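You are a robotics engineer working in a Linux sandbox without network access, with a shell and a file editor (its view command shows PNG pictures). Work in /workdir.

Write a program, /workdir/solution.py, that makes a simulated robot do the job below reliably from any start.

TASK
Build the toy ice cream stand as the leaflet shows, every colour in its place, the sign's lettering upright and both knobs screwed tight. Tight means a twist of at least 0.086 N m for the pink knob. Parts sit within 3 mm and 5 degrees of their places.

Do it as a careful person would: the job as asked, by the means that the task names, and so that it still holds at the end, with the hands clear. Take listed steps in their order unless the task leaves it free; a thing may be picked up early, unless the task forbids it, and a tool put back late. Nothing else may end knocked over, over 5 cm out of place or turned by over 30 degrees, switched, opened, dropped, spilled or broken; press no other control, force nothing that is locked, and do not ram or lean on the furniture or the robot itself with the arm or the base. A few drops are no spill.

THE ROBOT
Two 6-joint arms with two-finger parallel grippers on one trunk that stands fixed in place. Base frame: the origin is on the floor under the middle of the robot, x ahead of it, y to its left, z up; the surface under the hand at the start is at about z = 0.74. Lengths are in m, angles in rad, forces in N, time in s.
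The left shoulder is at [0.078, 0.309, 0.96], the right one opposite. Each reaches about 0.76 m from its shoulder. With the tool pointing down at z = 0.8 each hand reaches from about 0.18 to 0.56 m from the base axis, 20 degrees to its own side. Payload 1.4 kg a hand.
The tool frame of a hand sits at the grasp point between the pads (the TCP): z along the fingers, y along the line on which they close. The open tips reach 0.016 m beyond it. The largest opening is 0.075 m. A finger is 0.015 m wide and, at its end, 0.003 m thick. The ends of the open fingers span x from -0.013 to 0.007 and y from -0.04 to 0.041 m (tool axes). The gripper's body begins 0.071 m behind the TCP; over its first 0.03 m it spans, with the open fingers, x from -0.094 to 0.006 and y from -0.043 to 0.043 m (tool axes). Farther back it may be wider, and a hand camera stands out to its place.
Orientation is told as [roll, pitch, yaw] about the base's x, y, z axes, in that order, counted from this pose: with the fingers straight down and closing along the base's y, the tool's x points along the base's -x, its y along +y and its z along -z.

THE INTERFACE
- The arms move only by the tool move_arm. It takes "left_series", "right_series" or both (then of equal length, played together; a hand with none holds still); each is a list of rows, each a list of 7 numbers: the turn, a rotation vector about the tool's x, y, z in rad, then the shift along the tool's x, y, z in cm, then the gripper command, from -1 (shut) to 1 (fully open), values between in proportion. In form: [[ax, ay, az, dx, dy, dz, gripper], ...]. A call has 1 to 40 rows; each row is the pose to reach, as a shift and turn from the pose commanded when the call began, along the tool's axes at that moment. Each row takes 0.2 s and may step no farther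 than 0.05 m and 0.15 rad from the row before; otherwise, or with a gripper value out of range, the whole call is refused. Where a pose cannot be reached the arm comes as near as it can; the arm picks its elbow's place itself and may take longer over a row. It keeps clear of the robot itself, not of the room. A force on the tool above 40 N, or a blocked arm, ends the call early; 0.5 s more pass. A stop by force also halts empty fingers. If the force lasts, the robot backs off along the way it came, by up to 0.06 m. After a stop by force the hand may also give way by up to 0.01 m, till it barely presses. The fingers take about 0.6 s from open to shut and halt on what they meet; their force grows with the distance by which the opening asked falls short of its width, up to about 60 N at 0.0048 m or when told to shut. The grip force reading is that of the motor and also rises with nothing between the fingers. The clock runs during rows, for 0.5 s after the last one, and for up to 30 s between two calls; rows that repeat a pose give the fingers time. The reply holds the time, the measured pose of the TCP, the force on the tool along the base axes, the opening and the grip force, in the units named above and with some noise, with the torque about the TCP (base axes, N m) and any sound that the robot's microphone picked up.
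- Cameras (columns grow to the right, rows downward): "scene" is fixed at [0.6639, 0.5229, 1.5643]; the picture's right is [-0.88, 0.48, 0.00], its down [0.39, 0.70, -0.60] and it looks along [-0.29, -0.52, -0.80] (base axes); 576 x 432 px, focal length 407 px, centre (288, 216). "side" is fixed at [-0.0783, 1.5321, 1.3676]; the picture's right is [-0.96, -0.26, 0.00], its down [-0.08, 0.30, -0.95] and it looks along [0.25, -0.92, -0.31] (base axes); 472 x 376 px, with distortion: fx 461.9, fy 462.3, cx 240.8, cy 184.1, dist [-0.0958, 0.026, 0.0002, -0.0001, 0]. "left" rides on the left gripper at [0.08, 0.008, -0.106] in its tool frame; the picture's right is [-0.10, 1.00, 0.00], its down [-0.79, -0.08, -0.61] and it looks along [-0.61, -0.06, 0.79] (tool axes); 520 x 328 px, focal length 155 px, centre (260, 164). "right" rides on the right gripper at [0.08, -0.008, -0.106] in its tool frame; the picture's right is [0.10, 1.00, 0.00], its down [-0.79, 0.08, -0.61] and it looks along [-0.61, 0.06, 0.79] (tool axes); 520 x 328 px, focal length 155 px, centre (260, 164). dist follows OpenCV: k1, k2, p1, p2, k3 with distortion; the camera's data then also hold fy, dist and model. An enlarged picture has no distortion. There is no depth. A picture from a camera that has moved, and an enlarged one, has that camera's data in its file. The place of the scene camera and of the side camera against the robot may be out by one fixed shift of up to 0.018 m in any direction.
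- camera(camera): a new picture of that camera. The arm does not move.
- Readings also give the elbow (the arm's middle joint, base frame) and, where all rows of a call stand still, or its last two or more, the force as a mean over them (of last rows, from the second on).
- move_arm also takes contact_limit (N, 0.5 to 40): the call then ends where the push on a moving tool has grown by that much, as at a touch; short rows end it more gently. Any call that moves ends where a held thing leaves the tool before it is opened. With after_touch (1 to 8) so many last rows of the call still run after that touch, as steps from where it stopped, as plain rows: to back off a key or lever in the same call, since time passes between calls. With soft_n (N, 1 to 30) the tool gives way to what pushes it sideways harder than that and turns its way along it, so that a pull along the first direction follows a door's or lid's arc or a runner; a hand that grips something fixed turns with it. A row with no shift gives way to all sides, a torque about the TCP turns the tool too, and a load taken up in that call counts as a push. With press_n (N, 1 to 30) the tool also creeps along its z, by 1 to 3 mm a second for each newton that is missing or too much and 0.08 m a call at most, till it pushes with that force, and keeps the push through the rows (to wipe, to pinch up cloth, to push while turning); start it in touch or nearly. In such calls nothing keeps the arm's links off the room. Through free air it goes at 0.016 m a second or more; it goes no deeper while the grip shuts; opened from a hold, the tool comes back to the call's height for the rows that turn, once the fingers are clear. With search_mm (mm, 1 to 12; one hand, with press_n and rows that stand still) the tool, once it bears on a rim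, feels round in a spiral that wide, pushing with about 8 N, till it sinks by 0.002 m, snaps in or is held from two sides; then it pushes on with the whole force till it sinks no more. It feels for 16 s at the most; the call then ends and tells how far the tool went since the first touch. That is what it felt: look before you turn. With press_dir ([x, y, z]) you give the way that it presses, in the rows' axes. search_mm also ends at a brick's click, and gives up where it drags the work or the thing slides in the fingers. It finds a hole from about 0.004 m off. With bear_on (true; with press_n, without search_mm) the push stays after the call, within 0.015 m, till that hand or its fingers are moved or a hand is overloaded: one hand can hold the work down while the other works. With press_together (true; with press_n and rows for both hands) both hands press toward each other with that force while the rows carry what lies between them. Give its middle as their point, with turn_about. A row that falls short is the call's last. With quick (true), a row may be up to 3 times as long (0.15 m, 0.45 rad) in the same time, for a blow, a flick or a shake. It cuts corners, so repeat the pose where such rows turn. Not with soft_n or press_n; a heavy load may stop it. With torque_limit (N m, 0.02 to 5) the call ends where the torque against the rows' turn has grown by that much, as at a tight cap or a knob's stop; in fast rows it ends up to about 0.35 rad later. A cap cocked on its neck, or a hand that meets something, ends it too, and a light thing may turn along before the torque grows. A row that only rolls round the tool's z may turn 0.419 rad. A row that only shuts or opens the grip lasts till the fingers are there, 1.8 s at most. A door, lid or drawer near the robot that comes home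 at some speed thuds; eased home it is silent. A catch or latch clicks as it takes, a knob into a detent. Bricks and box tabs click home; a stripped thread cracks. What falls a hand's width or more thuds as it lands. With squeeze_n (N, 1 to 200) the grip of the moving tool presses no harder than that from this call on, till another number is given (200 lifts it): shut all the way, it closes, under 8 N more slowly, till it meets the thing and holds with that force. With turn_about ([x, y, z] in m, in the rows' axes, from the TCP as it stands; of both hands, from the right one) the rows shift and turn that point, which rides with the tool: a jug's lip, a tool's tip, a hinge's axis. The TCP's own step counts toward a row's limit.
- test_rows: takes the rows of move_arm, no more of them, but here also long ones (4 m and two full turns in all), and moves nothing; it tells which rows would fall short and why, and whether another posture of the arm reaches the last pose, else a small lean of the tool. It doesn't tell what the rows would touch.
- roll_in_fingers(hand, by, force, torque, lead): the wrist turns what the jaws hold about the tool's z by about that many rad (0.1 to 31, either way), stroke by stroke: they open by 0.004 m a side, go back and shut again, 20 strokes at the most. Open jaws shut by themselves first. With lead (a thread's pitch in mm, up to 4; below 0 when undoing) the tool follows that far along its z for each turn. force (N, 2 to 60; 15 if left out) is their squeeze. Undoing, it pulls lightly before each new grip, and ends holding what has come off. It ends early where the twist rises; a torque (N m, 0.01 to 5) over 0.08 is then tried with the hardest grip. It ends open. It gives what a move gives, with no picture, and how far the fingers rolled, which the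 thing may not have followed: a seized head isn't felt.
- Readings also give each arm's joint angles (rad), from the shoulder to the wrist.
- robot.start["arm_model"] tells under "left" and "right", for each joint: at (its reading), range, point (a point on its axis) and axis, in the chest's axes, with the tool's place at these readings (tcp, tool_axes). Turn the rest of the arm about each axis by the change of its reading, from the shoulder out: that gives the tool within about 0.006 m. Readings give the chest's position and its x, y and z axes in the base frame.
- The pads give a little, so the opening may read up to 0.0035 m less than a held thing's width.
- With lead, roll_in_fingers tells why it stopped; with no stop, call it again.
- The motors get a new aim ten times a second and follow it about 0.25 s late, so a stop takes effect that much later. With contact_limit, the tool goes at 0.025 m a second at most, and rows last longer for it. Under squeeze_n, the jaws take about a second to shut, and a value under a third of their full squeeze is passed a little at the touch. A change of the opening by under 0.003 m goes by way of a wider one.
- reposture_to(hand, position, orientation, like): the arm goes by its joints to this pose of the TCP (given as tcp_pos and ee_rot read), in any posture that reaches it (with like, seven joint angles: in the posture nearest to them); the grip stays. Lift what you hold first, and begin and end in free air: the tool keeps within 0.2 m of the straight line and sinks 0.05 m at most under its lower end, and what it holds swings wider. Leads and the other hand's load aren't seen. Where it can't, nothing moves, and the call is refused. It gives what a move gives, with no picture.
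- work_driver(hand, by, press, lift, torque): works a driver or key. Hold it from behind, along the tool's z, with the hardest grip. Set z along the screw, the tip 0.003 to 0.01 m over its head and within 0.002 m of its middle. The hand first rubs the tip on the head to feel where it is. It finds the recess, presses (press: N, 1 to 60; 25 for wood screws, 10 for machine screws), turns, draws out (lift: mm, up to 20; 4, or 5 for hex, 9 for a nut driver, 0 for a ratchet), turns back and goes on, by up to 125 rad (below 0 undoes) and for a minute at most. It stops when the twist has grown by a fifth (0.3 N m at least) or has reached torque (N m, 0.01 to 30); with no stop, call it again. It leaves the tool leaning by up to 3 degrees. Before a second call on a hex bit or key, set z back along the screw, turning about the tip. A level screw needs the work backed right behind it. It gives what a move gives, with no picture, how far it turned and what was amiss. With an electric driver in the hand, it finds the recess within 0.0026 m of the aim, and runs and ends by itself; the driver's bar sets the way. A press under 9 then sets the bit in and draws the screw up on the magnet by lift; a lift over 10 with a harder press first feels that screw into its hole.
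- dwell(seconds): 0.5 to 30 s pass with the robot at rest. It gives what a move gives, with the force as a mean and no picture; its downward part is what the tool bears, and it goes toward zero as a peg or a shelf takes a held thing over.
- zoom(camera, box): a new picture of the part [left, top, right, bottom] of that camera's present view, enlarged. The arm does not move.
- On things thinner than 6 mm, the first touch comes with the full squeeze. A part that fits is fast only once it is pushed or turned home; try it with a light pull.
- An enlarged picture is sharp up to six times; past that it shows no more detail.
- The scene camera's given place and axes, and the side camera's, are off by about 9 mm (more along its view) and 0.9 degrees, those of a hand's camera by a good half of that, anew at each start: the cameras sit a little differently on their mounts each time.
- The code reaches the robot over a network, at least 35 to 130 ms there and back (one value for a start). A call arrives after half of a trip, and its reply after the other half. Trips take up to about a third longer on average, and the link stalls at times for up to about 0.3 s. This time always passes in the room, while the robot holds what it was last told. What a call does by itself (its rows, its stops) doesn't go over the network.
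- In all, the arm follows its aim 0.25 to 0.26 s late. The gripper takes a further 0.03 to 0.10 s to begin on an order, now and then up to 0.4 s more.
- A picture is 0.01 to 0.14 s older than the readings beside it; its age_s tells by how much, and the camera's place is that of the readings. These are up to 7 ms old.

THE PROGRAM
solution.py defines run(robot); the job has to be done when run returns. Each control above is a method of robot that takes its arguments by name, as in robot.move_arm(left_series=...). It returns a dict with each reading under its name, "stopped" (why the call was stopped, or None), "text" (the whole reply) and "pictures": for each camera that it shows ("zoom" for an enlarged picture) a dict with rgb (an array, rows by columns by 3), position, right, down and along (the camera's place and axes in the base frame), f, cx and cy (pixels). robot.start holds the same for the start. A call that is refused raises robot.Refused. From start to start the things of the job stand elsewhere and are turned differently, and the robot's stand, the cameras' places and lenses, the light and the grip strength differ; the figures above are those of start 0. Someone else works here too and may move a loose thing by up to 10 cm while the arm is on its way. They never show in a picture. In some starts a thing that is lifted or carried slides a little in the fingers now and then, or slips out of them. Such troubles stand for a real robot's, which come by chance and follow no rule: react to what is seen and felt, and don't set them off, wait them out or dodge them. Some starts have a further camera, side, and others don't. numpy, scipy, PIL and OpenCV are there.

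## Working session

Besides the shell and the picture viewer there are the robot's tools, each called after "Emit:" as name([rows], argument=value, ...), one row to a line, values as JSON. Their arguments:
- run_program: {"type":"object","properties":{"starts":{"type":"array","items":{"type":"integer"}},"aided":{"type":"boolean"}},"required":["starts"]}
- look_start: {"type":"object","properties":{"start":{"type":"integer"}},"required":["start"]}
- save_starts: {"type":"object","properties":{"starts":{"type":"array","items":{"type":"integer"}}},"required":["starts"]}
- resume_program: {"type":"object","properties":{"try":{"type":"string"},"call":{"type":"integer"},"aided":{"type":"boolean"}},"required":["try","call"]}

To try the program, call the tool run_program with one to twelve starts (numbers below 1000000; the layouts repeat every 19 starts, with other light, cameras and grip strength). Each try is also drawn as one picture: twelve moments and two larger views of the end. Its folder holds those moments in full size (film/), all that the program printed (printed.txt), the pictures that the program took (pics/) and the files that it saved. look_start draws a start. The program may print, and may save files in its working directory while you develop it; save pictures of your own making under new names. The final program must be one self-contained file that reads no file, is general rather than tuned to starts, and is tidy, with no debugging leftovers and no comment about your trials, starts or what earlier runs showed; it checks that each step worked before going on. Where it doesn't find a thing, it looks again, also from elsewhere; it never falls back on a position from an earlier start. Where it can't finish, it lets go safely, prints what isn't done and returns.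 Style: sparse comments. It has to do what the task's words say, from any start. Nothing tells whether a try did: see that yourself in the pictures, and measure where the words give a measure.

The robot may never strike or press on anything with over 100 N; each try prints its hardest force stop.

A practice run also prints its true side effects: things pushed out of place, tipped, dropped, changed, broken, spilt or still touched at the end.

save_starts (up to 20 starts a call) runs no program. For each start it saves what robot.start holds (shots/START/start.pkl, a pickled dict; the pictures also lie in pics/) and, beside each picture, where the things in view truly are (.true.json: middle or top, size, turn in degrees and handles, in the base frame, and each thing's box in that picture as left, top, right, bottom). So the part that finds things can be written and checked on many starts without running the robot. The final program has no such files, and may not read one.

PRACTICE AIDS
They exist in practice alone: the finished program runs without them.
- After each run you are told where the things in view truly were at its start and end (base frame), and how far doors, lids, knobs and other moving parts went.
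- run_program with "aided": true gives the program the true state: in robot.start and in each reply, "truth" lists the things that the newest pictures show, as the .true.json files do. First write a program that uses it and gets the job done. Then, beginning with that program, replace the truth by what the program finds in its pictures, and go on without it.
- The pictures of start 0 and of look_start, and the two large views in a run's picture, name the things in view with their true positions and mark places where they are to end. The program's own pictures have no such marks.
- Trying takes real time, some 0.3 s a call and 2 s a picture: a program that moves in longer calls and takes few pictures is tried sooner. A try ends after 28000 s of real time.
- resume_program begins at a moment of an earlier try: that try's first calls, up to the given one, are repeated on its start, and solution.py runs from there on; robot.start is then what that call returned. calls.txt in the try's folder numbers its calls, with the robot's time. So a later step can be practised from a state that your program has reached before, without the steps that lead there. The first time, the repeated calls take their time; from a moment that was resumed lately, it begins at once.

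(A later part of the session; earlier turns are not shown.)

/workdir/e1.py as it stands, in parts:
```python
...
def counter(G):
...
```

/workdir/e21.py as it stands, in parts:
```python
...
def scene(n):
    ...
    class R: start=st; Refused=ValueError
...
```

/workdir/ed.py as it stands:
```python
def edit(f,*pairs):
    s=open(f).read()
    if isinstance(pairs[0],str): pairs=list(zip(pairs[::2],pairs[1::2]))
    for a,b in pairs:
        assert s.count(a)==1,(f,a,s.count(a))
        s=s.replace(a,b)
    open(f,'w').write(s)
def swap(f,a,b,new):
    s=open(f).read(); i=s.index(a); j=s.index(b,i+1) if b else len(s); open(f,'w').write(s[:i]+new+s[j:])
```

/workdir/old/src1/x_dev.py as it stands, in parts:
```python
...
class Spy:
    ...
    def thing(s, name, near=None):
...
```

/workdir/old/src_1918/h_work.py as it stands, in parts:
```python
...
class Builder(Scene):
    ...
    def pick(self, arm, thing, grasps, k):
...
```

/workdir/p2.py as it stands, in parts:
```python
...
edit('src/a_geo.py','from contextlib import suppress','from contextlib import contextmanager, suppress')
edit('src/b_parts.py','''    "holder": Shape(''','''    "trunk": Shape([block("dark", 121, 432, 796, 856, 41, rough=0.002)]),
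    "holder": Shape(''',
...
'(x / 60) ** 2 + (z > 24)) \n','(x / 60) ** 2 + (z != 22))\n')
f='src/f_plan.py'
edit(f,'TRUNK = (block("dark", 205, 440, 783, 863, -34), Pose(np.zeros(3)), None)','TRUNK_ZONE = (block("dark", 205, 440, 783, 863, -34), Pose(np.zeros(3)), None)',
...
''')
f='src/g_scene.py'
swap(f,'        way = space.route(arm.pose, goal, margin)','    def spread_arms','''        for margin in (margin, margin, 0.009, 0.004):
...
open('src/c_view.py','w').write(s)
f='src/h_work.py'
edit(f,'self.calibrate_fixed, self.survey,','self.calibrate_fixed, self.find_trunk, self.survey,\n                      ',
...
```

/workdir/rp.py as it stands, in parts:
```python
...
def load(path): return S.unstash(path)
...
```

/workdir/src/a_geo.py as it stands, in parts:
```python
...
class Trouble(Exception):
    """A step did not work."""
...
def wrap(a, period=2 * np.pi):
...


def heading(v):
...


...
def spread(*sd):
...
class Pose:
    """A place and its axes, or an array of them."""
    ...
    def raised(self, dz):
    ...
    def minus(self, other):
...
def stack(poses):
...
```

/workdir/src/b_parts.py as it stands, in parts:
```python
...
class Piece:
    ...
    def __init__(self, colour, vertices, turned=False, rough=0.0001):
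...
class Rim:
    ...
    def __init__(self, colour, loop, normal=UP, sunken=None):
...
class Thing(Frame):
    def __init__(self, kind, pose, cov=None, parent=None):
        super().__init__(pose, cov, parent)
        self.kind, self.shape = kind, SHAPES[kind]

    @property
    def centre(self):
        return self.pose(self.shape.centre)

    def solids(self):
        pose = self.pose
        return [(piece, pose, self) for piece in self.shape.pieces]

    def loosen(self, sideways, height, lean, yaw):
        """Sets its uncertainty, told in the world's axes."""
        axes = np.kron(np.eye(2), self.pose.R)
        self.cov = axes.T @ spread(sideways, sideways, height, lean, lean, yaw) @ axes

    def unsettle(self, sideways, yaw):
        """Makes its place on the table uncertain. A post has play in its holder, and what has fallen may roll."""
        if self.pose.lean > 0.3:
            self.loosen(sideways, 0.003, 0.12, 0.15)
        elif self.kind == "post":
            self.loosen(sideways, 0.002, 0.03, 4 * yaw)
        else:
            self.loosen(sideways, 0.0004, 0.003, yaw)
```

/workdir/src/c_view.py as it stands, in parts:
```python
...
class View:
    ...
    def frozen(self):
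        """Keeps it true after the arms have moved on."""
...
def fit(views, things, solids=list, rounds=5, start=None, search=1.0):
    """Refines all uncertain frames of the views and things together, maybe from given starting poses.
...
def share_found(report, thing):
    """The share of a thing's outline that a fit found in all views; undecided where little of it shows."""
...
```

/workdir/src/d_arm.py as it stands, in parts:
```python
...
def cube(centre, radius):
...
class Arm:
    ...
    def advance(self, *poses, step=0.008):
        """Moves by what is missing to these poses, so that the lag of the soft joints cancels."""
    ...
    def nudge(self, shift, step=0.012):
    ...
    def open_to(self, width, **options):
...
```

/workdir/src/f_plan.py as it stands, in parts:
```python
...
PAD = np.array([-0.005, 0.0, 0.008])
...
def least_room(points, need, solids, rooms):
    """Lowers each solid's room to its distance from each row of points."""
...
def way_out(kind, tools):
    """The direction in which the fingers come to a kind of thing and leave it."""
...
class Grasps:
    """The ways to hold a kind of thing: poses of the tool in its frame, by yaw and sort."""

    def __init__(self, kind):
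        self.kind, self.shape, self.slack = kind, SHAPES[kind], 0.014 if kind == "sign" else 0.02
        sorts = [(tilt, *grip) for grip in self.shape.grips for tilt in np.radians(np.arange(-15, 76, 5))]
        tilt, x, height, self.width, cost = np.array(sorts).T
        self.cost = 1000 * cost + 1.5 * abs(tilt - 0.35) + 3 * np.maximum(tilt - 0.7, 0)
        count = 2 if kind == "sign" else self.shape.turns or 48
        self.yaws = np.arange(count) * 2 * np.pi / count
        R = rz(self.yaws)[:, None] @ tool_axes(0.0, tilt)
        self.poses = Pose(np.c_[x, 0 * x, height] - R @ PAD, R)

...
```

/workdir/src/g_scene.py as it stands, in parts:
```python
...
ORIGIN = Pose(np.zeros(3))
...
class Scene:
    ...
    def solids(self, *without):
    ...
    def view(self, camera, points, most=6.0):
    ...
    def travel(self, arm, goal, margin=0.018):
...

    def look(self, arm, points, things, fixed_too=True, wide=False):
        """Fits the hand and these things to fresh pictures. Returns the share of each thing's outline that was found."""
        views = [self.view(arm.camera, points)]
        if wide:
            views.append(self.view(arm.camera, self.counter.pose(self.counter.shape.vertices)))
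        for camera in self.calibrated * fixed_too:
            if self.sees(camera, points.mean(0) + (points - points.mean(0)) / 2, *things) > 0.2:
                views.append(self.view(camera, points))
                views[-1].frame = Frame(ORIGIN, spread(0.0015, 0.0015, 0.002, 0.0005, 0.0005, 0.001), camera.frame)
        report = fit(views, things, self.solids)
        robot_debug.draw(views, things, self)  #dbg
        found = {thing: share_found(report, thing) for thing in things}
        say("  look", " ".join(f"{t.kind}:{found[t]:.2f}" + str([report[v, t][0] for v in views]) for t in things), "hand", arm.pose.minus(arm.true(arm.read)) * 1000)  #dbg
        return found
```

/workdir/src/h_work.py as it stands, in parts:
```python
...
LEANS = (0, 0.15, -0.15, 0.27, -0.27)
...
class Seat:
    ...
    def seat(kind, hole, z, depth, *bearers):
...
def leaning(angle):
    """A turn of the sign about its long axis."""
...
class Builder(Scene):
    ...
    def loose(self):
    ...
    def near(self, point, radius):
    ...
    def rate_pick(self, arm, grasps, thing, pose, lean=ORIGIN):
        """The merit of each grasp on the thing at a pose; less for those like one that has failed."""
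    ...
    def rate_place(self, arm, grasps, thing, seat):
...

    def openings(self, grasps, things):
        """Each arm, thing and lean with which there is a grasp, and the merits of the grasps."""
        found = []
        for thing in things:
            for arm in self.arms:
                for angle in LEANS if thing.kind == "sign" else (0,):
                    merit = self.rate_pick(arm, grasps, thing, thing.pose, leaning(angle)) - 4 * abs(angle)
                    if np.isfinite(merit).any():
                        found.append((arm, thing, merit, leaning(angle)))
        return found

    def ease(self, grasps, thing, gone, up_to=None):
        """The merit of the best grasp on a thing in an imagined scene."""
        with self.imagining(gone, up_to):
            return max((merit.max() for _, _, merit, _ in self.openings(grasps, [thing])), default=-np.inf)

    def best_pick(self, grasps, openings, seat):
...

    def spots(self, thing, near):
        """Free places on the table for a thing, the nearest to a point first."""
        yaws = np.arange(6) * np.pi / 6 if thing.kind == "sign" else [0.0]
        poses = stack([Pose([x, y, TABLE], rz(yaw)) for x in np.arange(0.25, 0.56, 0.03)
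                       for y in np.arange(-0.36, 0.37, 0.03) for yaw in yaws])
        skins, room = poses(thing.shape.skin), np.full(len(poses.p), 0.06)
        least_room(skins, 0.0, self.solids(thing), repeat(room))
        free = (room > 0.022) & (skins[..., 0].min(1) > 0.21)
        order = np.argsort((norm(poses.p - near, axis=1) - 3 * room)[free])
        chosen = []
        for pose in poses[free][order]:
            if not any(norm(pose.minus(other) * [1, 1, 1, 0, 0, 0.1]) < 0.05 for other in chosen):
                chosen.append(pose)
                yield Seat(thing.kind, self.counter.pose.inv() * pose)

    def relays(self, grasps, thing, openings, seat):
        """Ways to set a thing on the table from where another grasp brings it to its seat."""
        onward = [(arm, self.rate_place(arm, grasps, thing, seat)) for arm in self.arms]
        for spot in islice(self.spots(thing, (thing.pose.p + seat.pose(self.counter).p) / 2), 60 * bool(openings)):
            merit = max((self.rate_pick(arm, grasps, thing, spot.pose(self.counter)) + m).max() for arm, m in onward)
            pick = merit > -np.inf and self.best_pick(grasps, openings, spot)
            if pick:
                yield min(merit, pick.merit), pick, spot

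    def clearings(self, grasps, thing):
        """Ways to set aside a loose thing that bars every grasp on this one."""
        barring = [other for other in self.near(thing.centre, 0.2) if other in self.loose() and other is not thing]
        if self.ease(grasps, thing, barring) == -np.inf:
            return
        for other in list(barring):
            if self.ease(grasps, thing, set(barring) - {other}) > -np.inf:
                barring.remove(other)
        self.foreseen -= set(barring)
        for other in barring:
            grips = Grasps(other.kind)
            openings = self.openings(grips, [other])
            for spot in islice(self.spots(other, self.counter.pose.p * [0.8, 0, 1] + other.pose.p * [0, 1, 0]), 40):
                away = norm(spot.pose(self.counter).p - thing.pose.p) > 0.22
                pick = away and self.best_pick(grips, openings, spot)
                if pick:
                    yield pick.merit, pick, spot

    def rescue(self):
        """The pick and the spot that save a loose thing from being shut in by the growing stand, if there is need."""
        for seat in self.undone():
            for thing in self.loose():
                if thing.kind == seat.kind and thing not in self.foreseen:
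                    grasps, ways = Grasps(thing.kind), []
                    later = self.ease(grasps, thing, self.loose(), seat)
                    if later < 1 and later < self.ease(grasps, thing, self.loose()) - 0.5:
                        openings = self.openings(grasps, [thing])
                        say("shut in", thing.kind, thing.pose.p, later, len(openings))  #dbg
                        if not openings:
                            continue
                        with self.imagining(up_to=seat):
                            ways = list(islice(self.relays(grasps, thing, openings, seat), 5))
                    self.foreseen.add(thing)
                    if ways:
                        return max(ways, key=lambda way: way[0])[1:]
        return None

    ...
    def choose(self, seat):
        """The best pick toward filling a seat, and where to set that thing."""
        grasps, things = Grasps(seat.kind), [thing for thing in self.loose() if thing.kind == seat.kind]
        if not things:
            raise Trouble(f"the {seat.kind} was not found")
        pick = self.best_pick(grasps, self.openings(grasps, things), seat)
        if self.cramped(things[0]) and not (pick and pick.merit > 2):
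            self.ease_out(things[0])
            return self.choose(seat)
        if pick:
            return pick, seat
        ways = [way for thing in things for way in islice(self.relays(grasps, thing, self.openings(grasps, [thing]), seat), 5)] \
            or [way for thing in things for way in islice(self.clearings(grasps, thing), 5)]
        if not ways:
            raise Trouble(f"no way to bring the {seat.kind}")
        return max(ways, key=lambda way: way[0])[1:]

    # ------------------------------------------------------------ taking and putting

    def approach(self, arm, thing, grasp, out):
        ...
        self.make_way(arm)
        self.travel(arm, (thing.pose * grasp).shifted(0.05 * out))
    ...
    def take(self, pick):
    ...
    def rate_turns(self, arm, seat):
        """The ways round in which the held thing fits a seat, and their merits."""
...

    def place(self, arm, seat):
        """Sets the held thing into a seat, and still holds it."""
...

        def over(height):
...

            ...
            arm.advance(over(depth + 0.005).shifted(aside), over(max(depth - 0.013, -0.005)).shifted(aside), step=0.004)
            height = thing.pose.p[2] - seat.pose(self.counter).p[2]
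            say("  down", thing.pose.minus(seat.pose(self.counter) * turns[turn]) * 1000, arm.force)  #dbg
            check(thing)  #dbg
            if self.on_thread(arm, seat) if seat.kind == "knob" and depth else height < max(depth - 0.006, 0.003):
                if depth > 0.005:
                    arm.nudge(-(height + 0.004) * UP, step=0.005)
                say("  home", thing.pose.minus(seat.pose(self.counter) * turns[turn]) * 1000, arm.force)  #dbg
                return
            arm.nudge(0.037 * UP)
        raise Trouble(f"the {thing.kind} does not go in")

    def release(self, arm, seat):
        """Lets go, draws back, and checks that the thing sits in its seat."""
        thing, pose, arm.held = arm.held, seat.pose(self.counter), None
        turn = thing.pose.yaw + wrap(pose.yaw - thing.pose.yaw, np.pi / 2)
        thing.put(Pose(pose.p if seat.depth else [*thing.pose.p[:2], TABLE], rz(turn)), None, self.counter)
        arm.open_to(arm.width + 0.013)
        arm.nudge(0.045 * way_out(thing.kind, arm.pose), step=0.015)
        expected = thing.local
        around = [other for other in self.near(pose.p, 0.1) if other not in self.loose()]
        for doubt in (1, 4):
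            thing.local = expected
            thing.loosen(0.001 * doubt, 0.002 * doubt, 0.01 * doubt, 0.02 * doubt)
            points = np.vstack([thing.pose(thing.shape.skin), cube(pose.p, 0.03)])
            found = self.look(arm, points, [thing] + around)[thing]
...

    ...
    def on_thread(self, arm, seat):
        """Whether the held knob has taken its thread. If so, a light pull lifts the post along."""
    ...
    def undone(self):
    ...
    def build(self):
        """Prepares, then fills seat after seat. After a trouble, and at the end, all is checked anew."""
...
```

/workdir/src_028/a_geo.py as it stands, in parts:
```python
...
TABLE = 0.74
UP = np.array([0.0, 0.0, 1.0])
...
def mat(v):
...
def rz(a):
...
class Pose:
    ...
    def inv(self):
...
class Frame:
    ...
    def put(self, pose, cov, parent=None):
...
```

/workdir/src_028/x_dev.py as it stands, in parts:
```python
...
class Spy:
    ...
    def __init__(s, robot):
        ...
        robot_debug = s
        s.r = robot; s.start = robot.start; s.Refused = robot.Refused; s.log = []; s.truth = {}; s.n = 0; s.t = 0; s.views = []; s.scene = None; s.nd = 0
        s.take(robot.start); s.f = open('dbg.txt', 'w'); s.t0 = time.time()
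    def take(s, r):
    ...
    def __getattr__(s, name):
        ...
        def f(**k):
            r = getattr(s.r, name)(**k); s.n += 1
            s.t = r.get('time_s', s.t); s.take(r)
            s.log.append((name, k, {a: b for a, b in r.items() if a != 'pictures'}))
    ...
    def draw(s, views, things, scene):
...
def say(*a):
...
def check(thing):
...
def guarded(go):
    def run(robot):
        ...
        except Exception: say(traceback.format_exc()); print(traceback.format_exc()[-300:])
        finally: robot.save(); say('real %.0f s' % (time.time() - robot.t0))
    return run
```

```bash
cd /workdir && cat > p5.py <<'E'
from ed import *
f='src/g_scene.py'
edit(f,'''        robot_debug.draw(views, things, self)  #dbg
        found = {thing: share_found(report, thing) for thing in things}
''','''        found = {thing: share_found(report, thing) for thing in things}
        if arm.held in things:
            found[arm.held] = self.seek_lower([view.frozen() for view in views], arm.held, found[arm.held])
        robot_debug.draw(views, things, self)  #dbg
''','''    def look(self, arm''','''    def seek_lower(self, views, thing, best):
        """A tall thing that has slid down in the fingers still fits most of its old outline, so it is tried lower."""
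        pose, others = thing.pose, self.solids(thing)
        for drop in (0, 0.005, 0.01):
            lower = Thing(thing.kind, pose.raised(-drop), spread(0.002, 0.002, 0.002, 0.03, 0.03, 0.03))
            share = share_found(fit(views, [lower], others.copy, rounds=3), lower)
            if drop and share > best + 0.02:
                say("  slid", "%.2f > %.2f" % (share, best), lower.pose.minus(pose) * 1000)  #dbg
                thing.put(lower.pose, None, thing.parent)
            best = max(best, share)
        return best

    def look(self, arm''')
f='src/h_work.py'
swap(f,'''            height = thing.pose.p[2] - seat.pose(self.counter).p[2]
''','''            arm.nudge(0.037 * UP)''','''            say("  down", thing.pose.minus(seat.pose(self.counter) * turns[turn]) * 1000, arm.force)  #dbg
            check(thing)  #dbg
            if self.on_thread(arm, seat) if seat.kind == "knob" and depth else self.press_home(arm, seat, over):
                say("  home", thing.pose.minus(seat.pose(self.counter) * turns[turn]) * 1000, arm.force)  #dbg
                return
''')
edit(f,'''    def place(self, arm, seat):''','''    def press_home(self, arm, seat, over):
        """Whether the held thing has entered its seat and goes down. The sign may bind, and sinks when let go."""
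        def height():
            return arm.held.pose.p[2] - seat.pose(self.counter).p[2]

        if height() > max(seat.depth - 0.006, 0.003):
            return False
        for stage in np.arange(seat.depth - 0.026, 0.005, -0.013):
            arm.advance(over(stage), step=0.004)
            say("  stage", arm.pose.minus(over(0)) * 1000, arm.force)  #dbg
        if seat.depth:
            arm.nudge(-(min(height(), 0.014) + 0.004) * UP, step=0.005)
        return height() < 0.0035 or seat.kind == "sign"

    def place(self, arm, seat):''')
swap(f,'''        thing, pose, arm.held = arm.held, seat.pose(self.counter), None
''','''            points = np.vstack([thing.pose(thing.shape.skin), cube(pose.p, 0.03)])''','''        thing, pose, arm.held = arm.held, seat.pose(self.counter), None
        left = thing.pose
        seated = Pose(pose.p if seat.depth else [*left.p[:2], TABLE], rz(left.yaw + wrap(pose.yaw - left.yaw, np.pi / 2)))
        thing.put(seated, None, self.counter)
        arm.open_to(arm.width + 0.013)
        arm.nudge(0.045 * way_out(thing.kind, arm.pose), step=0.015)
        around = [other for other in self.near(pose.p, 0.1) if other not in self.loose()]
        for guess, doubt in ((seated, 1), (left, 2), (seated, 4)):
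            thing.put(guess, None, self.counter)
            thing.loosen(0.001 * doubt, 0.002 * doubt, 0.01 * doubt, 0.02 * doubt)
''')
edit('src/x_dev.py','''            r = getattr(s.r, name)(**k); s.n += 1
''','''            t0 = time.time(); r = getattr(s.r, name)(**k); s.n += 1; s.spent[name] = s.spent.get(name, 0) + time.time() - t0
''','s.nd = 0\n','s.nd = 0; s.spent = {}\n',"say('real %.0f s' % (time.time() - robot.t0))","say('real %.0f s' % (time.time() - robot.t0), 'cpu %.0f' % time.process_time(), {k: round(v) for k, v in robot.spent.items()})")
E
PYTHONPATH=. python3 p5.py; sed -n '/def release/,/def fill/p' src/h_work.py; cat o1.txt o2.txt
```

```text
    def release(self, arm, seat):
        """Lets go, draws back, and checks that the thing sits in its seat."""
        thing, pose, arm.held = arm.held, seat.pose(self.counter), None
        left = thing.pose
        seated = Pose(pose.p if seat.depth else [*left.p[:2], TABLE], rz(left.yaw + wrap(pose.yaw - left.yaw, np.pi / 2)))
        thing.put(seated, None, self.counter)
        arm.open_to(arm.width + 0.013)
        arm.nudge(0.045 * way_out(thing.kind, arm.pose), step=0.015)
        around = [other for other in self.near(pose.p, 0.1) if other not in self.loose()]
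        for guess, doubt in ((seated, 1), (left, 2), (seated, 4)):
            thing.put(guess, None, self.counter)
            thing.loosen(0.001 * doubt, 0.002 * doubt, 0.01 * doubt, 0.02 * doubt)
            points = np.vstack([thing.pose(thing.shape.skin), cube(pose.p, 0.03)])
            found = self.look(arm, points, [thing] + around)[thing]
            arm.set_reading(arm.read)
            say("  confirm", thing.pose.minus(pose) * 1000)  #dbg
            check(thing)  #dbg
            if found > 0.4:
                break
        else:
            self.forget(thing)
            raise Trouble(f"the {thing.kind} did not stay where it was set")
        if seat.depth and (norm(thing.pose.p - pose.p) > 0.003 or thing.pose.lean > 0.07):
            raise Trouble(f"the {thing.kind} does not sit right")
        seat.thing = thing

    def fill(self, seat):
```

```bash
cd /workdir && sleep 420; cat o1.txt o2.txt
```

```text
0:  con:l20(4.8) con:l20(4.8) con:r20(4.8) pin:r20(4.2) yel:l20(4.2) blu:l25(4.0) bro:r10(3.3) gre:l20(4.2) pur:l20(4.2) swi:l10(2.6) che:r15(3.1) tof:r20(4.7) pos:r35(4.3) pos:r30(4.4) hook:l(1.6) sig:l40L0.15(2.4) kno:l25(3.6) turn:l20/150 kno:l40(3.1) turn:r20/142 119s
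9:  kno:r30>RELAY[0.4  0.15](2.5) con:l20(4.8) con:l20(4.8) con:l30(4.5) pin:r20(4.2) yel:l25(4.0) blu:r20(4.2) bro:r20(4.2) gre:l20(4.2) pur:l25(4.0) swi:l15(2.6) che:r15(3.1) tof:r20(3.7) pos:r35(4.2) pos:r30(4.4) sig:l40(3.4) kno:l30(3.4) turn:l30/127 kno:r25(3.6) turn:r25/135 156s
12:  con:l20(4.8) con:l25(4.6) con:r45(3.8) pin:r20(4.2) yel:l35(3.6) pos:r30>RELAY[ 0.31 -0.36](3.8) blu:r40(3.2) bro:r20(4.2) gre:r20(4.2) pur:r35(3.6) swi:l20(2.5) che:r15(3.1) tof:r20(4.7) pos:r30(4.4) pos:r30(4.4) sig:r50L0.15(1.0) kno:l40(3.1) turn:l45/105 kno:l40>RELAY[0.55 0.09](2.0) kno:r40(2.8) turn:r40/135 158s
14:  con:r20(4.8) con:l20(4.8) con:l30(4.5) pin:r20(4.2) yel:l35(3.6) blu:r25(4.0) bro:r25(4.0) gre:l20(4.2) pur:r20(4.2) swi:l20(2.6) che:r25(2.9) tof:r20(4.7) pos:r50(3.3) pos:r30(4.4) sig:r40(3.4) kno:l40(3.1) turn:l45/105 kno:r25(3.5) turn:r30/135 105s
13:  con:l20(4.8) con:r20(4.8) con:l25(4.6) pin:r10(3.6) yel:l20(4.2) blu:r25(4.0) bro:r20(4.2) gre:l20(3.4) pur:l30(3.8) swi:l20(2.6) che:r20(3.1) tof:r30(4.3) pos:r30(4.4) pos:l40(4.2) hook:r(1.7) hook:r(1.6) sig:r35L0.15(2.9) kno:l25(3.6) turn:l20/150 kno:l40(3.1) turn:l45/97 125s
17:  con:l20(4.8) con:r20(4.7) con:l25(4.6) pin:r20(4.2) yel:l20(4.2) blu:r20(4.2) bro:r20(4.2) gre:r10(3.6) pur:r25(4.0) swi:l15(2.6) che:r10(3.1) tof:r20(4.7) pos:r20(3.9) pos:r30(4.4) hook:r(1.5) hook:l(1.7) sig:r20L0.27(2.2) kno:l30(3.4) turn:l35/127 kno:r45(2.7) turn:r20/150 136s
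16:  con:l20(4.8) con:r20(4.8) con:l40(4.0) pin:r20(4.2) yel:l20(4.2) blu:r20(4.2) bro:r25(4.0) gre:l20(4.2) pur:l20(4.2) swi:l25(2.4) che:l50(0.8) tof:r20(4.7) pos:r55(2.7) pos:r35(3.6) sig:r50(2.5) kno:l30(3.4) turn:l40/127 kno:r30(3.4) turn:r40/127 124s
8:  con:r20(4.8) con:l20(4.8) con:l25(4.6) pin:r20(4.2) yel:r30(3.8) blu:r25(3.9) bro:l35(3.4) gre:l20(4.2) pur:l25(3.8) swi:l15(2.6) che:r15(3.1) tof:r20(4.7) pos:r40(3.8) pos:r30(4.4) sig:l45(2.9) kno:l30(3.4) turn:l40/127 kno:r30(3.4) turn:r35/135 133s
```

```bash
cd /workdir && cat > p6.py <<'E'
from ed import *
edit('src/f_plan.py','''    def __init__(self, kind):
        self.kind, self.shape, self.slack''','''    def __init__(self, kind, fallen=False):
        self.kind, self.shape, self.slack''','np.arange(-15, 76, 5)','np.arange(-15, 151 if fallen else 76, 5)')
edit('src/b_parts.py','''    def solids(self):
        pose = self.pose''','''    @property
    def fallen(self):
        return self.pose.lean > 0.3

    def solids(self):
        pose = self.pose''','        if self.pose.lean > 0.3:\n','        if self.fallen:\n')
f='src/h_work.py'
swap(f,'    def spots(self','        least_room(skins','''    def spots(self, thing, near, lean=0.0):
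        """Free places on the table where a thing may stand or lie, the nearest to a point first."""
        yaws = np.arange(12 if lean else 6 if thing.kind == "sign" else 1) * np.pi / 6
        tipped = mat([0, lean, 0])
        z = TABLE - (thing.shape.vertices @ tipped[2]).min()
        poses = stack([Pose([x, y, z], rz(yaw) @ tipped) for x in np.arange(0.25, 0.56, 0.03)
                       for y in np.arange(-0.36, 0.37, 0.03) for yaw in yaws])
        skins, room = poses(thing.shape.skin), np.full(len(poses.p), 0.06)
''')
edit(f,'def relays(self, grasps, thing, openings, seat):','def relays(self, grasps, thing, openings, seat, lean=0.0):',
'(thing.pose.p + seat.pose(self.counter).p) / 2), 60','(thing.pose.p + seat.pose(self.counter).p) / 2, lean), 60',
'''    def clearings(self''','''    def turnings(self, grasps, thing):
        """Ways to lay a fallen thing so that another grasp can stand it up."""
        for upright in islice(self.spots(thing, np.array([0.36, 0, TABLE])), int(thing.fallen)):
            yield from self.relays(grasps, thing, self.openings(grasps, [thing]), upright, min(thing.pose.lean, 1.65))

    def clearings(self''',
'''        grasps, things = Grasps(seat.kind), [thing for thing in self.loose() if thing.kind == seat.kind]
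''','''        things = [thing for thing in self.loose() if thing.kind == seat.kind]
        grasps = Grasps(seat.kind, any(thing.fallen for thing in things))
''','''            or [way for thing in things for way in islice(self.clearings''','''            or [way for thing in things for way in islice(self.turnings(grasps, thing), 5)] \\
            or [way for thing in things for way in islice(self.clearings''',
'''        seated = Pose(pose.p if seat.depth else [*left.p[:2], TABLE], rz(left.yaw + wrap(pose.yaw - left.yaw, np.pi / 2)))
''','''        turn = pose.R @ rz(np.round((pose.inv() * left).yaw / (np.pi / 2)) * np.pi / 2)
        seated = Pose(pose.p if seat.depth else [*left.p[:2], pose.p[2]], turn)
''')
E
PYTHONPATH=. python3 p6.py; cat > e43.py <<'E'
from e21 import *
import lg
lg.say=lambda *a:None
n=int(sys.argv[1]); rng=np.random.default_rng(n)
for kind in sys.argv[2:]:
  for rep in range(2):
    b,st,seen=scene(n); T=b.things; T.append(Thing('trunk',ORIGIN)); t0=time.time()
    T+=[Thing('knob',Pose([*k,TABLE])) for k in json.load(open('knobs.json')).get(str(n),[(.3,.5),(.3,-.5)])]
    for seat in b.seats:
        if seat.kind==kind: break
        seat.thing=[t for t in b.loose() if t.kind==seat.kind][0]; seat.thing.local=seat.pose(b.counter); seat.done=True
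    same=[t for t in b.loose() if t.kind==kind]; thing=same[0]
    for t in same[1:]: T.remove(t)
    lean=dict(cone=1.43,post=np.pi/2,toffee=np.pi/2,swirl=1.95,knob=np.pi/2).get(kind,1.65)
    sp=list(islice(b.spots(thing,thing.pose.p,lean),40)); thing.local=sp[rng.integers(40)].pose(b.counter)
    out=f'{kind} at {thing.pose.p[:2].round(2)} dir {np.degrees(heading(thing.pose.R[:,2])):.0f}:'
    for i in range(4):
        try: pick,target=b.choose(seat)
        except Trouble: out+=' NONE'; break
        P=target.pose(b.counter); out+=' %s%d(%.1f)>%s'%(pick.arm.side[0],round(np.degrees(np.pi-pick.grasp.lean)),pick.merit,'seat' if target is seat else 'lie%.0f'%np.degrees(heading(P.R[:,2])) if P.lean>1 else 'stand')
        pick.thing.local=P
        if target is seat: break
    print(out,'%.0fs'%(time.time()-t0),flush=True)
E
cat o1.txt o2.txt | tail -n +5 | grep -vE "^(13|17|16|8):"; ps aux | grep e15 | wc -l;  OMP_NUM_THREADS=1 timeout 550 python3 e43.py 4 cone pink swirl cherry toffee post knob
```

```text
3
cone at [0.55 0.27] dir -60: l70(-0.5)>seat 4s
cone at [0.4  0.21] dir 60: l45(2.9)>seat 6s
pink at [ 0.43 -0.27] dir -60: r55(1.8)>seat 9s
pink at [ 0.37 -0.27] dir -30: r65(1.2)>seat 6s
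swirl at [0.55 0.3 ] dir 120: l70(-0.6)>seat 4s
swirl at [0.55 0.33] dir 180: NONE 11s
cherry at [ 0.4 -0.3] dir 180: NONE 11s
cherry at [ 0.4  -0.36] dir -120: r55(1.1)>seat 4s
toffee at [ 0.4  -0.12] dir -90: r50(2.3)>seat 3s
toffee at [ 0.46 -0.18] dir -90: r50(2.3)>seat 3s
post at [ 0.52 -0.24] dir -30: NONE 4s
post at [ 0.55 -0.27] dir 180: NONE 5s
knob at [0.28 0.18] dir 90: l50(3.0)>seat 6s
knob at [0.25 0.03] dir 180: NONE 12s
```

```bash
cd /workdir && cat > e44.py <<'E'
from e21 import *
import lg
lg.say=lambda *a:None
b,st,seen=scene(4); T=b.things; T.append(Thing('trunk',ORIGIN))
for kind,lean in (('cherry',1.65),('post',np.pi/2)):
    thing=[t for t in T if t.kind==kind][0]
    R=rz(np.pi)@mat([0,lean,0]); thing.local=Pose([0.4,-0.3,TABLE-(thing.shape.vertices@R[2]).min()],R)
    g=Grasps(kind,True); op=b.openings(g,[thing]); tl=np.degrees(np.pi-g.poses.lean[0]).round()
    for arm,_,m,_ in op: print(arm.side,sorted(set(tl[np.isfinite(m).any(0)])))
    up=next(b.spots(thing,np.array([0.36,0,TABLE]))); print(up.pose(b.counter).p)
    for arm in b.arms: print(' place',sorted(set(tl[np.isfinite(b.rate_place(arm,g,thing,up))])))
    for sp in islice(b.spots(thing,np.array([0.38,-.15,TABLE]),lean),12):
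        P=sp.pose(b.counter); print(P.p,round(np.degrees(heading(P.R[:,2]))),[sorted(set(tl[np.isfinite(b.rate_pick(a,g,thing,P)).any(0)]))[:1] for a in b.arms],[sorted(set(tl[np.isfinite(b.rate_place(a,g,thing,sp))]))[:1] for a in b.arms])
E
OMP_NUM_THREADS=1 python3 e44.py 2>&1 | sed 's/np.float64//g; s/[()]//g'; cat o1.txt o2.txt | cut -c1-3 | tr '\n' ' '
```

```text
[ 0.4  -0.12  0.74]
 place [5.0, 10.0, 15.0, 20.0, 25.0, 30.0, 35.0, 40.0, 45.0, 50.0]
 place [0.0, 5.0, 10.0, 15.0, 20.0, 25.0, 30.0, 35.0, 40.0, 45.0, 50.0]
[ 0.4   -0.12   0.755] 150 [[], [80.0]] [[], [80.0]]
[ 0.4   -0.12   0.755] 120 [[], [80.0]] [[], [80.0]]
[ 0.4   -0.15   0.755] 60 [[80.0], [80.0]] [[80.0], [80.0]]
[ 0.37  -0.12   0.755] 90 [[], [80.0]] [[], [80.0]]
[ 0.37  -0.12   0.755] 30 [[85.0], [80.0]] [[85.0], [80.0]]
[ 0.4   -0.12   0.755] -60 [[115.0], [80.0]] [[115.0], [80.0]]
[ 0.4   -0.12   0.755] 180 [[], []] [[], []]
[ 0.4   -0.12   0.755] -90 [[115.0], [75.0]] [[115.0], [55.0]]
[ 0.37  -0.12   0.755] 0 [[100.0], [75.0]] [[100.0], [75.0]]
[ 0.4   -0.12   0.755] -30 [[115.0], [80.0]] [[115.0], [80.0]]
[ 0.4   -0.12   0.755] -150 [[80.0], []] [[80.0], []]
[ 0.4   -0.12   0.755] -120 [[100.0], []] [[100.0], []]
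[ 0.4  -0.12  0.74]
 place [20.0, 25.0, 30.0, 35.0, 40.0, 45.0, 50.0, 55.0, 60.0, 65.0, 70.0, 75.0, 80.0, 85.0]
 place [0.0, 5.0, 10.0, 15.0, 20.0, 25.0, 30.0, 35.0, 40.0, 45.0, 50.0, 55.0, 60.0, 65.0, 70.0, 75.0, 80.0]
[ 0.37  -0.12   0.749] -60 [[], []] [[], []]
[ 0.4   -0.21   0.749] -60 [[], []] [[], []]
[ 0.43  -0.21   0.749] -150 [[], []] [[], []]
[ 0.46  -0.33   0.749] -120 [[], []] [[], []]
[ 0.46  -0.33   0.749] -90 [[], []] [[], []]
[ 0.46  -0.36   0.749] 0 [[], []] [[], []]
[ 0.46  -0.36   0.749] -30 [[], []] [[], []]
[ 0.46  -0.36   0.749] -60 [[], []] [[], []]
[ 0.43  -0.27   0.749] -60 [[], []] [[], []]
[ 0.52  -0.21   0.749] -30 [[], []] [[], []]
[ 0.31  -0.27   0.749] -60 [[], []] [[], []]
[ 0.52  -0.36   0.749] -60 [[], []] [[], []]
0:  9:  12: 14: 1:  13: 17: 16: 8:  7:  
```

```bash
cd /workdir && cat > p7.py <<'E'
from ed import *
edit('src/f_plan.py','''        sorts = [(tilt, *grip) for grip in self.shape.grips for tilt in np.radians(np.arange(-15, 151 if fallen else 76, 5))]
''','''        tilts = np.radians(np.r_[-120:-59:15, -15:40:10, 40:76:5, 80:151:10] if fallen else np.r_[-15:76:5])
        sorts = [(tilt, *grip) for grip in self.shape.grips for tilt in tilts]
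''','3 * np.maximum(tilt - 0.7, 0)','3 * np.maximum(abs(tilt) - 0.7, 0)','- R @ PAD, R)','- R @ (PAD + 0.0035 * fallen * UP), R)')
f='src/h_work.py'
swap(f,'    def turnings(self','    def clearings(self','')
swap(f,'''        ways = [way for thing in things for way in islice(self.relays''','''        if not ways:
            raise Trouble(f"no way to bring''','''        ways = [way for thing in things for way in islice(self.relays(grasps, thing, self.openings(grasps, [thing]), seat), 5)] \\
            or [way for thing in things if thing.fallen for way in islice(self.relays(grasps, thing, self.openings(grasps, [thing]), seat, min(thing.pose.lean, 1.65)), 8)] \\
            or [way for thing in things for way in islice(self.clearings(grasps, thing), 5)]
''')
E
PYTHONPATH=. python3 p7.py; OMP_NUM_THREADS=1 timeout 570 python3 e43.py 4 cone pink swirl cherry toffee post knob
```

```text
cone at [0.55 0.27] dir -60: l70(0.1)>seat 2s
cone at [0.4  0.21] dir 60: l45(3.2)>seat 4s
pink at [ 0.43 -0.27] dir -60: r55(2.0)>seat 4s
pink at [ 0.37 -0.27] dir -30: r60(1.4)>seat 7s
swirl at [0.55 0.3 ] dir 120: l70(-0.1)>seat 3s
swirl at [0.55 0.33] dir 180: l60(-0.7)>seat 2s
cherry at [ 0.4 -0.3] dir 180: r60(-0.3)>seat 3s
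cherry at [ 0.4  -0.36] dir -120: r55(1.7)>seat 2s
toffee at [ 0.4  -0.12] dir -90: r50(2.9)>seat 2s
toffee at [ 0.46 -0.18] dir -90: r50(2.9)>seat 2s
post at [ 0.52 -0.24] dir -30: NONE 3s
post at [ 0.55 -0.27] dir 180: r75(-2.5)>stand r30(4.4)>seat 62s
knob at [0.28 0.18] dir 90: l50(3.4)>seat 5s
knob at [0.25 0.03] dir 180: NONE 12s
```

```bash
cd /workdir && cat > p8.py <<'E'
from ed import *
f='src/h_work.py'
swap(f,'''        if pick:
            return pick, seat
''','''    # ------------------------------------------------------------ taking''','''        ways = [(pick.merit + 0.7, pick, seat)] if pick else []
        for detour in self.detours(grasps, things, seat):
            if not any(merit > 1.5 for merit, _, _ in ways):
                ways += islice(detour, 5)
        if not ways:
            raise Trouble(f"no way to bring the {seat.kind}")
        return max(ways, key=lambda way: way[0])[1:]

''')
edit(f,'''    def rescue(self):''','''    def detours(self, grasps, things, seat):
        """The searches for roundabout ways to a seat: to stand a thing elsewhere, to lay it otherwise, to make room."""
        openings = {thing: self.openings(grasps, [thing]) for thing in things}
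        return [self.relays(grasps, thing, openings[thing], seat) for thing in things] \\
            + [self.relays(grasps, thing, openings[thing], seat, min(thing.pose.lean, 1.65)) for thing in things if thing.fallen] \\
            + [self.clearings(grasps, thing) for thing in things if not any(openings.values())]

    def rescue(self):''')
edit(f,'''        pick = self.best_pick(grasps, self.openings(grasps, things), seat)
''','''        openings = {thing: self.openings(grasps, thing) for thing in things}
        pick = self.best_pick(grasps, sum(openings.values(), []), seat)
''','self.detours(grasps, things, seat):','self.detours(grasps, openings, seat):','def detours(self, grasps, things, seat):','def detours(self, grasps, openings, seat):')
swap(f,'''        openings = {thing: self.openings(grasps, [thing]) for thing in things}
        return [self''','    def rescue','''        for thing in openings:
            yield self.relays(grasps, thing, openings[thing], seat)
        for thing in openings:
            if thing.fallen:
                yield self.relays(grasps, thing, openings[thing], seat, min(thing.pose.lean, 1.65))
            if not any(openings.values()):
                yield self.clearings(grasps, thing)

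''')
swap(f,'    def openings(self','    def ease(self','''    def openings(self, grasps, thing):
        """Each arm and lean with which there is a grasp on a thing, and the merits of the grasps."""
        found = []
        for arm, angle in product(self.arms, LEANS if thing.kind == "sign" else (0,)):
            merit = self.rate_pick(arm, grasps, thing, thing.pose, leaning(angle)) - 4 * abs(angle)
            if np.isfinite(merit).any():
                found.append((arm, thing, merit, leaning(angle)))
        return found

''')
s=open(f).read().replace('self.openings(grasps, [thing])','self.openings(grasps, thing)').replace('self.openings(grips, [other])','self.openings(grips, other)'); open(f,'w').write(s)
E
PYTHONPATH=. python3 p8.py; grep -n "openings" src/h_work.py | cut -c1-140; cat o1.txt o2.txt | grep -vE "^(0|9|12|14|13|17|16|8):"
```

```text
117:    def openings(self, grasps, thing):
129:            return max((merit.max() for _, _, merit, _ in self.openings(grasps, thing)), default=-np.inf)
131:    def best_pick(self, grasps, openings, seat):
133:                 for arm, thing, merit, lean in openings]
153:    def relays(self, grasps, thing, openings, seat, lean=0.0):
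156:        for spot in islice(self.spots(thing, (thing.pose.p + seat.pose(self.counter).p) / 2, lean), 60 * bool(openings)):
158:            pick = merit > -np.inf and self.best_pick(grasps, openings, spot)
173:            openings = self.openings(grips, other)
176:                pick = away and self.best_pick(grips, openings, spot)
180:    def detours(self, grasps, openings, seat):
182:        for thing in openings:
183:            yield self.relays(grasps, thing, openings[thing], seat)
184:        for thing in openings:
186:                yield self.relays(grasps, thing, openings[thing], seat, min(thing.pose.lean, 1.65))
187:            if not any(openings.values()):
198:                        openings = self.openings(grasps, thing)
199:                        say("shut in", thing.kind, thing.pose.p, later, len(openings))  #dbg
200:                        if not openings:
203:                            ways = list(islice(self.relays(grasps, thing, openings, seat), 5))
220:        openings = {thing: self.openings(grasps, thing) for thing in things}
221:        pick = self.best_pick(grasps, sum(openings.values(), []), seat)
226:        for detour in self.detours(grasps, openings, seat):
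1:  con:l20(4.8) con:l20(4.8) con:r45(3.8) pin:r20(4.2) yel:l20(4.2) blu:r20(4.2) bro:r20(4.2) gre:l20(4.2) pur:l30(3.8) swi:r30(1.9) che:r15(3.1) tof:r20(4.7) pos:r40(3.8) pos:r30(4.4) sig:r40(2.7) kno:l30(3.4) turn:l40/120 kno:r30(3.4) turn:r35/135 131s
2:  con:l20(4.8) con:r20(4.8) con:r35(4.4) pin:r20(4.2) yel:l20(4.2) blu:r25(4.0) bro:r20(4.2) gre:r20(4.2) pur:l25(4.0) swi:l15(2.6) che:r20(3.1) tof:r20(4.7) pos:r30(3.9) pos:r30(4.4) sig:l40(3.4) kno:l25(3.5) turn:l35/135 kno:r25(3.6) turn:r20/135 143s
7:  con:l20(4.8) con:r20(4.8) con:r35(4.4) pin:r20(4.2) yel:l20(4.2) blu:r20(4.2) bro:r20(4.2) gre:l20(4.2) pur:l30(3.8) swi:l20(2.5) che:r15(3.1) tof:r20(4.7) pos:r30(3.8) pos:r30(4.4) sig:r35(3.5) kno:l30(3.4) turn:l35/120 kno:r25(3.6) turn:r20/150 131s
10:  con:l20(4.8) con:l20(4.8) con:r30(4.4) pin:r20(4.2) yel:l20(4.2) blu:r35(3.6) bro:r20(4.2) gre:l20(4.2) pur:l30(3.8) swi:l15(2.6) che:l20(3.1) tof:l30(4.2) pos:r30(3.8) pos:r60(2.2) sig:l25(3.9) kno:l25(3.6) turn:l20/150 kno:r0>RELAY[ 0.43 -0.18](3.0) kno:l40(2.9) turn:l45/90 177s
```

```bash
cd /workdir && awk -F'[][ ]' '($2>=405 && $2<=423) || ($2>=470 && $2<=606)' runs/028_start55/dbg.txt | grep -vE "register|final|hand off|travel" | cut -c1-210 | head -70
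```

```text
[409 578]   look toffee:0.98[73, 79, 58] blue:0.96[38, 57, 15] purple:0.96[74, 86, 38] green:0.96[21, 80, 40] yellow:0.95[0, 56, 4] cherry:0.96[45, 63, 28] cone:0.81[0, 23, 0] cone:0.75[0, 8, 0] hand [ 0.1674  
[409 578]   confirm [-0.2  0.1 -0.1  2.   0.5 -4.6]
[409 578] STASH m13 call 409
[409 578] choose post right 4.4 tilt 30 grip [  0.   0. 140.] lean 0.00  [0.4 0.  0.8]
[412 589]   look post:0.94[79, 110] post:0.68[133, 97] hand [-0.4011 -0.0285 -0.8108 -0.7467  0.6618 -0.8286]
[414 591]   look post:0.89[44] post:0.84[134] hand [ 0.3224  0.3071  0.2261  0.41   -0.8193  0.3382]
[415 593]   at grasp [ 1.6  1.3 -0.2  2.4  3.7  1.1]
[416 595]   width 0.0173 0.018
[422 601]   look post:0.79[88, 92, 104, 72] counter:0.90[75, 85, 106, 204] pink:0.91[0, 0, 32, 24] brown:0.94[8, 11, 41, 16] cone:0.75[0, 0, 12, 0] cone:0.79[0, 0, 12, 8] hand [ 0.6  0.6 -0.2 -1.5  0.4  3. ]
[470 662] TROUBLE the post does not go in
[476 684]   look post:0.89[103, 99, 84, 85] counter:0.91[191, 249, 43, 157] blue:0.92[14, 27, 34, 13] green:0.95[5, 10, 49, 18] pink:0.94[17, 34, 32, 26] yellow:0.95[6, 13, 35, 8] cone:0.86[4, 8, 14, 0] cone:0.
[481 693]   look post:0.88[103, 109, 87, 89] counter:0.91[202, 249, 43, 162] blue:0.91[13, 31, 33, 13] green:0.95[4, 9, 49, 18] pink:0.94[16, 35, 32, 27] yellow:0.96[12, 24, 35, 8] cone:0.69[8, 14, 12, 0] cone:
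[485 702]   look post:0.87[103, 80, 96] counter:0.85[205, 41, 137] blue:0.90[17, 37, 15] green:0.96[0, 52, 19] pink:0.91[17, 27, 29] yellow:0.95[12, 36, 9] cone:0.77[6, 16, 0] cone:0.86[8, 14, 11] cone:0.85[10,
[485 702]   aim [0.3 1.3 9.7 3.  1.3 0.1]
[486 708]   down [ 0.9  0.7 -0.   3.2 -1.3 -1.5] [-1.4  1.8  6.6]
[486 708]   home [ 0.9  0.7 -0.   3.2 -1.3 -1.5] [-1.4  1.8  6.6]
[491 711]   look post:0.97[118, 105, 136] counter:0.89[235, 47, 140] cone:0.77[11, 15, 0] cone:0.90[9, 11, 8] hand [ 0.1 -0.3 -0.5  0.3 -1.2 -0.5]
[491 711]   confirm [-0.1357  0.5928 -0.0553  0.4204 -1.0482  0.2412]
[522 722] counter 1.07 0.60 [ 0.3638 -0.092   0.74  ] -1.7345180837681455
[522 722] beliefs sig:1.6/38 pos:1.2/9 pos:1.3/80 blu:0.5/52 pur:0.9/52 gre:0.9/58 pin:1.0/39 yel:0.3/63 bro:0.8/69 che:1.2/60 tof:1.8/62 kno:1.8/54 kno:1.6/45 con:0.0/0 con:0.0/0 con:0.0/0 swi:1.1/48
[572 756] beliefs sig:4.5/46 pos:3.2/12 pos:5.3/76 blu:1.0/65 pur:2.8/69 gre:2.5/70 pin:1.6/51 yel:0.7/74 bro:2.3/71 che:3.1/66 tof:4.7/76 kno:4.1/64 kno:4.8/55 con:0.0/0 con:0.0/0 con:0.0/0 swi:3.6/65
[572 756] find post  0.52 [ 0.5544 -0.2074  0.7446] lean 0.15
[572 756] STASH m14 call 572
[572 756] choose post left 4.4 tilt 30 grip [  0.   0. 140.] lean 0.00  [0.4 0.  0.8]
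[576 774]   look post:0.93[134, 126, 128] green:0.92[29, 6, 0] hand [-0.3 -0.2  0.6  1.4 -4.3 -0.8]
[578 777]   look post:0.82[127] blue:0.87[27] purple:0.91[31] green:0.91[30] yellow:0.88[21] cherry:0.85[17] cone:0.80[11] hand [ 0.2  1.   0.1 -2.  -1.9  2. ]
[579 779]   at grasp [ 0.   0.2 -0.1 -2.3  1.5 -8. ]
[580 781]   width 0.0174 0.018
[586 793]   look post:0.92[94, 104, 86, 64] counter:0.91[164, 213, 115, 203] pink:0.90[17, 29, 32, 27] brown:0.95[22, 38, 41, 30] cone:0.76[0, 5, 12, 0] cone:0.84[7, 13, 12, 9] hand [ 0.7 -0.6  0.4 -0.3  0.1  2
[590 798]   look post:0.88[97, 94, 80] counter:0.89[171, 95, 174] pink:0.93[18, 35, 28] brown:0.96[24, 46, 33] cone:0.65[0, 7, 0] cone:0.83[8, 14, 9] hand [-0.4446 -0.5522  0.2572 -0.0577  0.6715 -0.9209]
[590 798]   aim [-0.6 -1.9 25.7 -5.3  4.   7.8]
[591 803]   down [ 1.7  0.9  5.3  5.6 -4.  -7.8] [ 0.3 -0.5  0.7]
[592 804]   home [ 1.8  0.3 -0.5  5.2 -7.5 -8.8] [ 3.3 -1.2  3.8]
[597 807]   look post:0.89[104, 133, 80] counter:0.86[191, 95, 193] pink:0.94[20, 37, 30] cone:0.80[8, 14, 10] hand [-0.7 -0.6 -0.1 -0.   1.  -2. ]
[597 807]   confirm [ 1.  -0.6  0.   1.2 -1.4  7. ]
[597 807] STASH m15 call 597
[597 807] choose post right 4.3 tilt 30 grip [  0.   0. 140.] lean 0.00  [ 0.4 -0.2  0.8]
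[602 822]   look post:0.92[130, 130, 34] hand [ 0.2  0.2 -0.2  2.3 -2.5  0.4]
[604 824]   look post:0.89[137] hand [-0.0734  0.087  -0.1256  0.2931  0.1116 -0.0481]
[605 826]   at grasp [-1.3 -0.3 -2.8  2.1 10.9  3.4]
[606 828]   width 0.0171 0.018
```

```bash
cd /workdir && python3 - <<'E'
from e21 import *
for n in range(19):
    b,st,seen=scene(n); s=[t for t in b.things if t.kind=='sign'][0]; print(n,s.pose.p[:2].round(3),b.counter.pose.p[:2].round(3),round(np.degrees(b.counter.pose.yaw)),end=' | ')
E
cat > exp.py <<'E'
class Tester(Builder):
    todo = None
    def next_step(self):
        if self.todo is None:
            key = np.r_[[t for t in self.things if t.kind == 'sign'][0].pose.p[:2], self.counter.pose.p[:2]]
            self.todo = next((list(v) for k, v in ROLES if abs(key - k).max() < 0.015), []); self.test = bool(self.todo); say('ROLE', self.todo)
        seat = self.undone()[0]
        if self.test and not self.todo and seat.kind in ('sign', 'knob') and not any(t.fallen for t in self.things): raise SystemError('test over')
        if seat.kind in self.todo and not (seat.kind == 'cone' and sum(t.kind == 'cone' for t in self.loose()) > 1):
            self.todo.remove(seat.kind); thing = [t for t in self.loose() if t.kind == seat.kind][0]
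            g = Grasps(thing.kind, True); op = self.openings(g, thing); found = []
            for spot in islice(self.spots(thing, thing.pose.p, 1.35), 40):
                pick = self.best_pick(g, op, spot)
                if pick and pick.merit > 0: found.append((pick, spot))
                if len(found) > 3: break
            if found:
                pick, spot = found[np.random.default_rng().integers(len(found))]; arm = pick.arm
                say('LAY', thing.kind, spot.pose(self.counter).p, spot.pose(self.counter).R[:, 2])
                self.take(pick); turns, merit = self.rate_turns(arm, spot)
                self.travel(arm, spot.pose(self.counter).raised(0.015) * turns[merit.argmax()] * thing.local.inv())
                arm.open_to(0.07); arm.nudge(0.06 * UP)
                raise Trouble('laid down ' + thing.kind)
        super().next_step()
@guarded
def run(robot):
    Tester(robot).build()
E
```

```text
0 [0.197 0.015] [0.353 0.009] -86 | 1 [ 0.3   -0.077] [ 0.449 -0.05 ] -91 | 2 [ 0.251 -0.107] [ 0.403 -0.058] -87 | 3 [ 0.274 -0.077] [ 0.412 -0.059] -86 | 4 [ 0.288 -0.097] [0.476 0.015] -6 | 5 [ 0.348 -0.064] [ 0.47 -0.08] -90 | 6 [ 0.285 -0.03 ] [ 0.389 -0.009] 91 | 7 [ 0.255 -0.101] [ 0.411 -0.085] -95 | 8 [ 0.327 -0.033] [ 0.439 -0.044] -88 | 9 [ 0.285 -0.03 ] [ 0.417 -0.047] -87 | 10 [0.25  0.054] [0.469 0.055] 6 | 11 [ 0.254 -0.1  ] [ 0.489 -0.017] 56 | 12 [ 0.357 -0.108] [ 0.458 -0.115] -89 | 13 [0.198 0.052] [0.444 0.004] 10 | 14 [ 0.335 -0.03 ] [ 0.466 -0.033] -104 | 15 [ 0.256 -0.092] [ 0.405 -0.105] -98 | 16 [0.347 0.014] [0.458 0.01 ] -90 | 17 [ 0.194 -0.093] [ 0.365 -0.097] -99 | 18 [ 0.221 -0.072] [ 0.349 -0.108] -88 | 
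```

Emit:
save_starts(starts=[2016,2021])

```text
shots/2016: start.pkl, pics/000_scene.true.json, pics/000_right.true.json, pics/000_left.true.json, pics/000_side.true.json
shots/2021: start.pkl, pics/000_scene.true.json, pics/000_right.true.json, pics/000_left.true.json, pics/000_side.true.json
```

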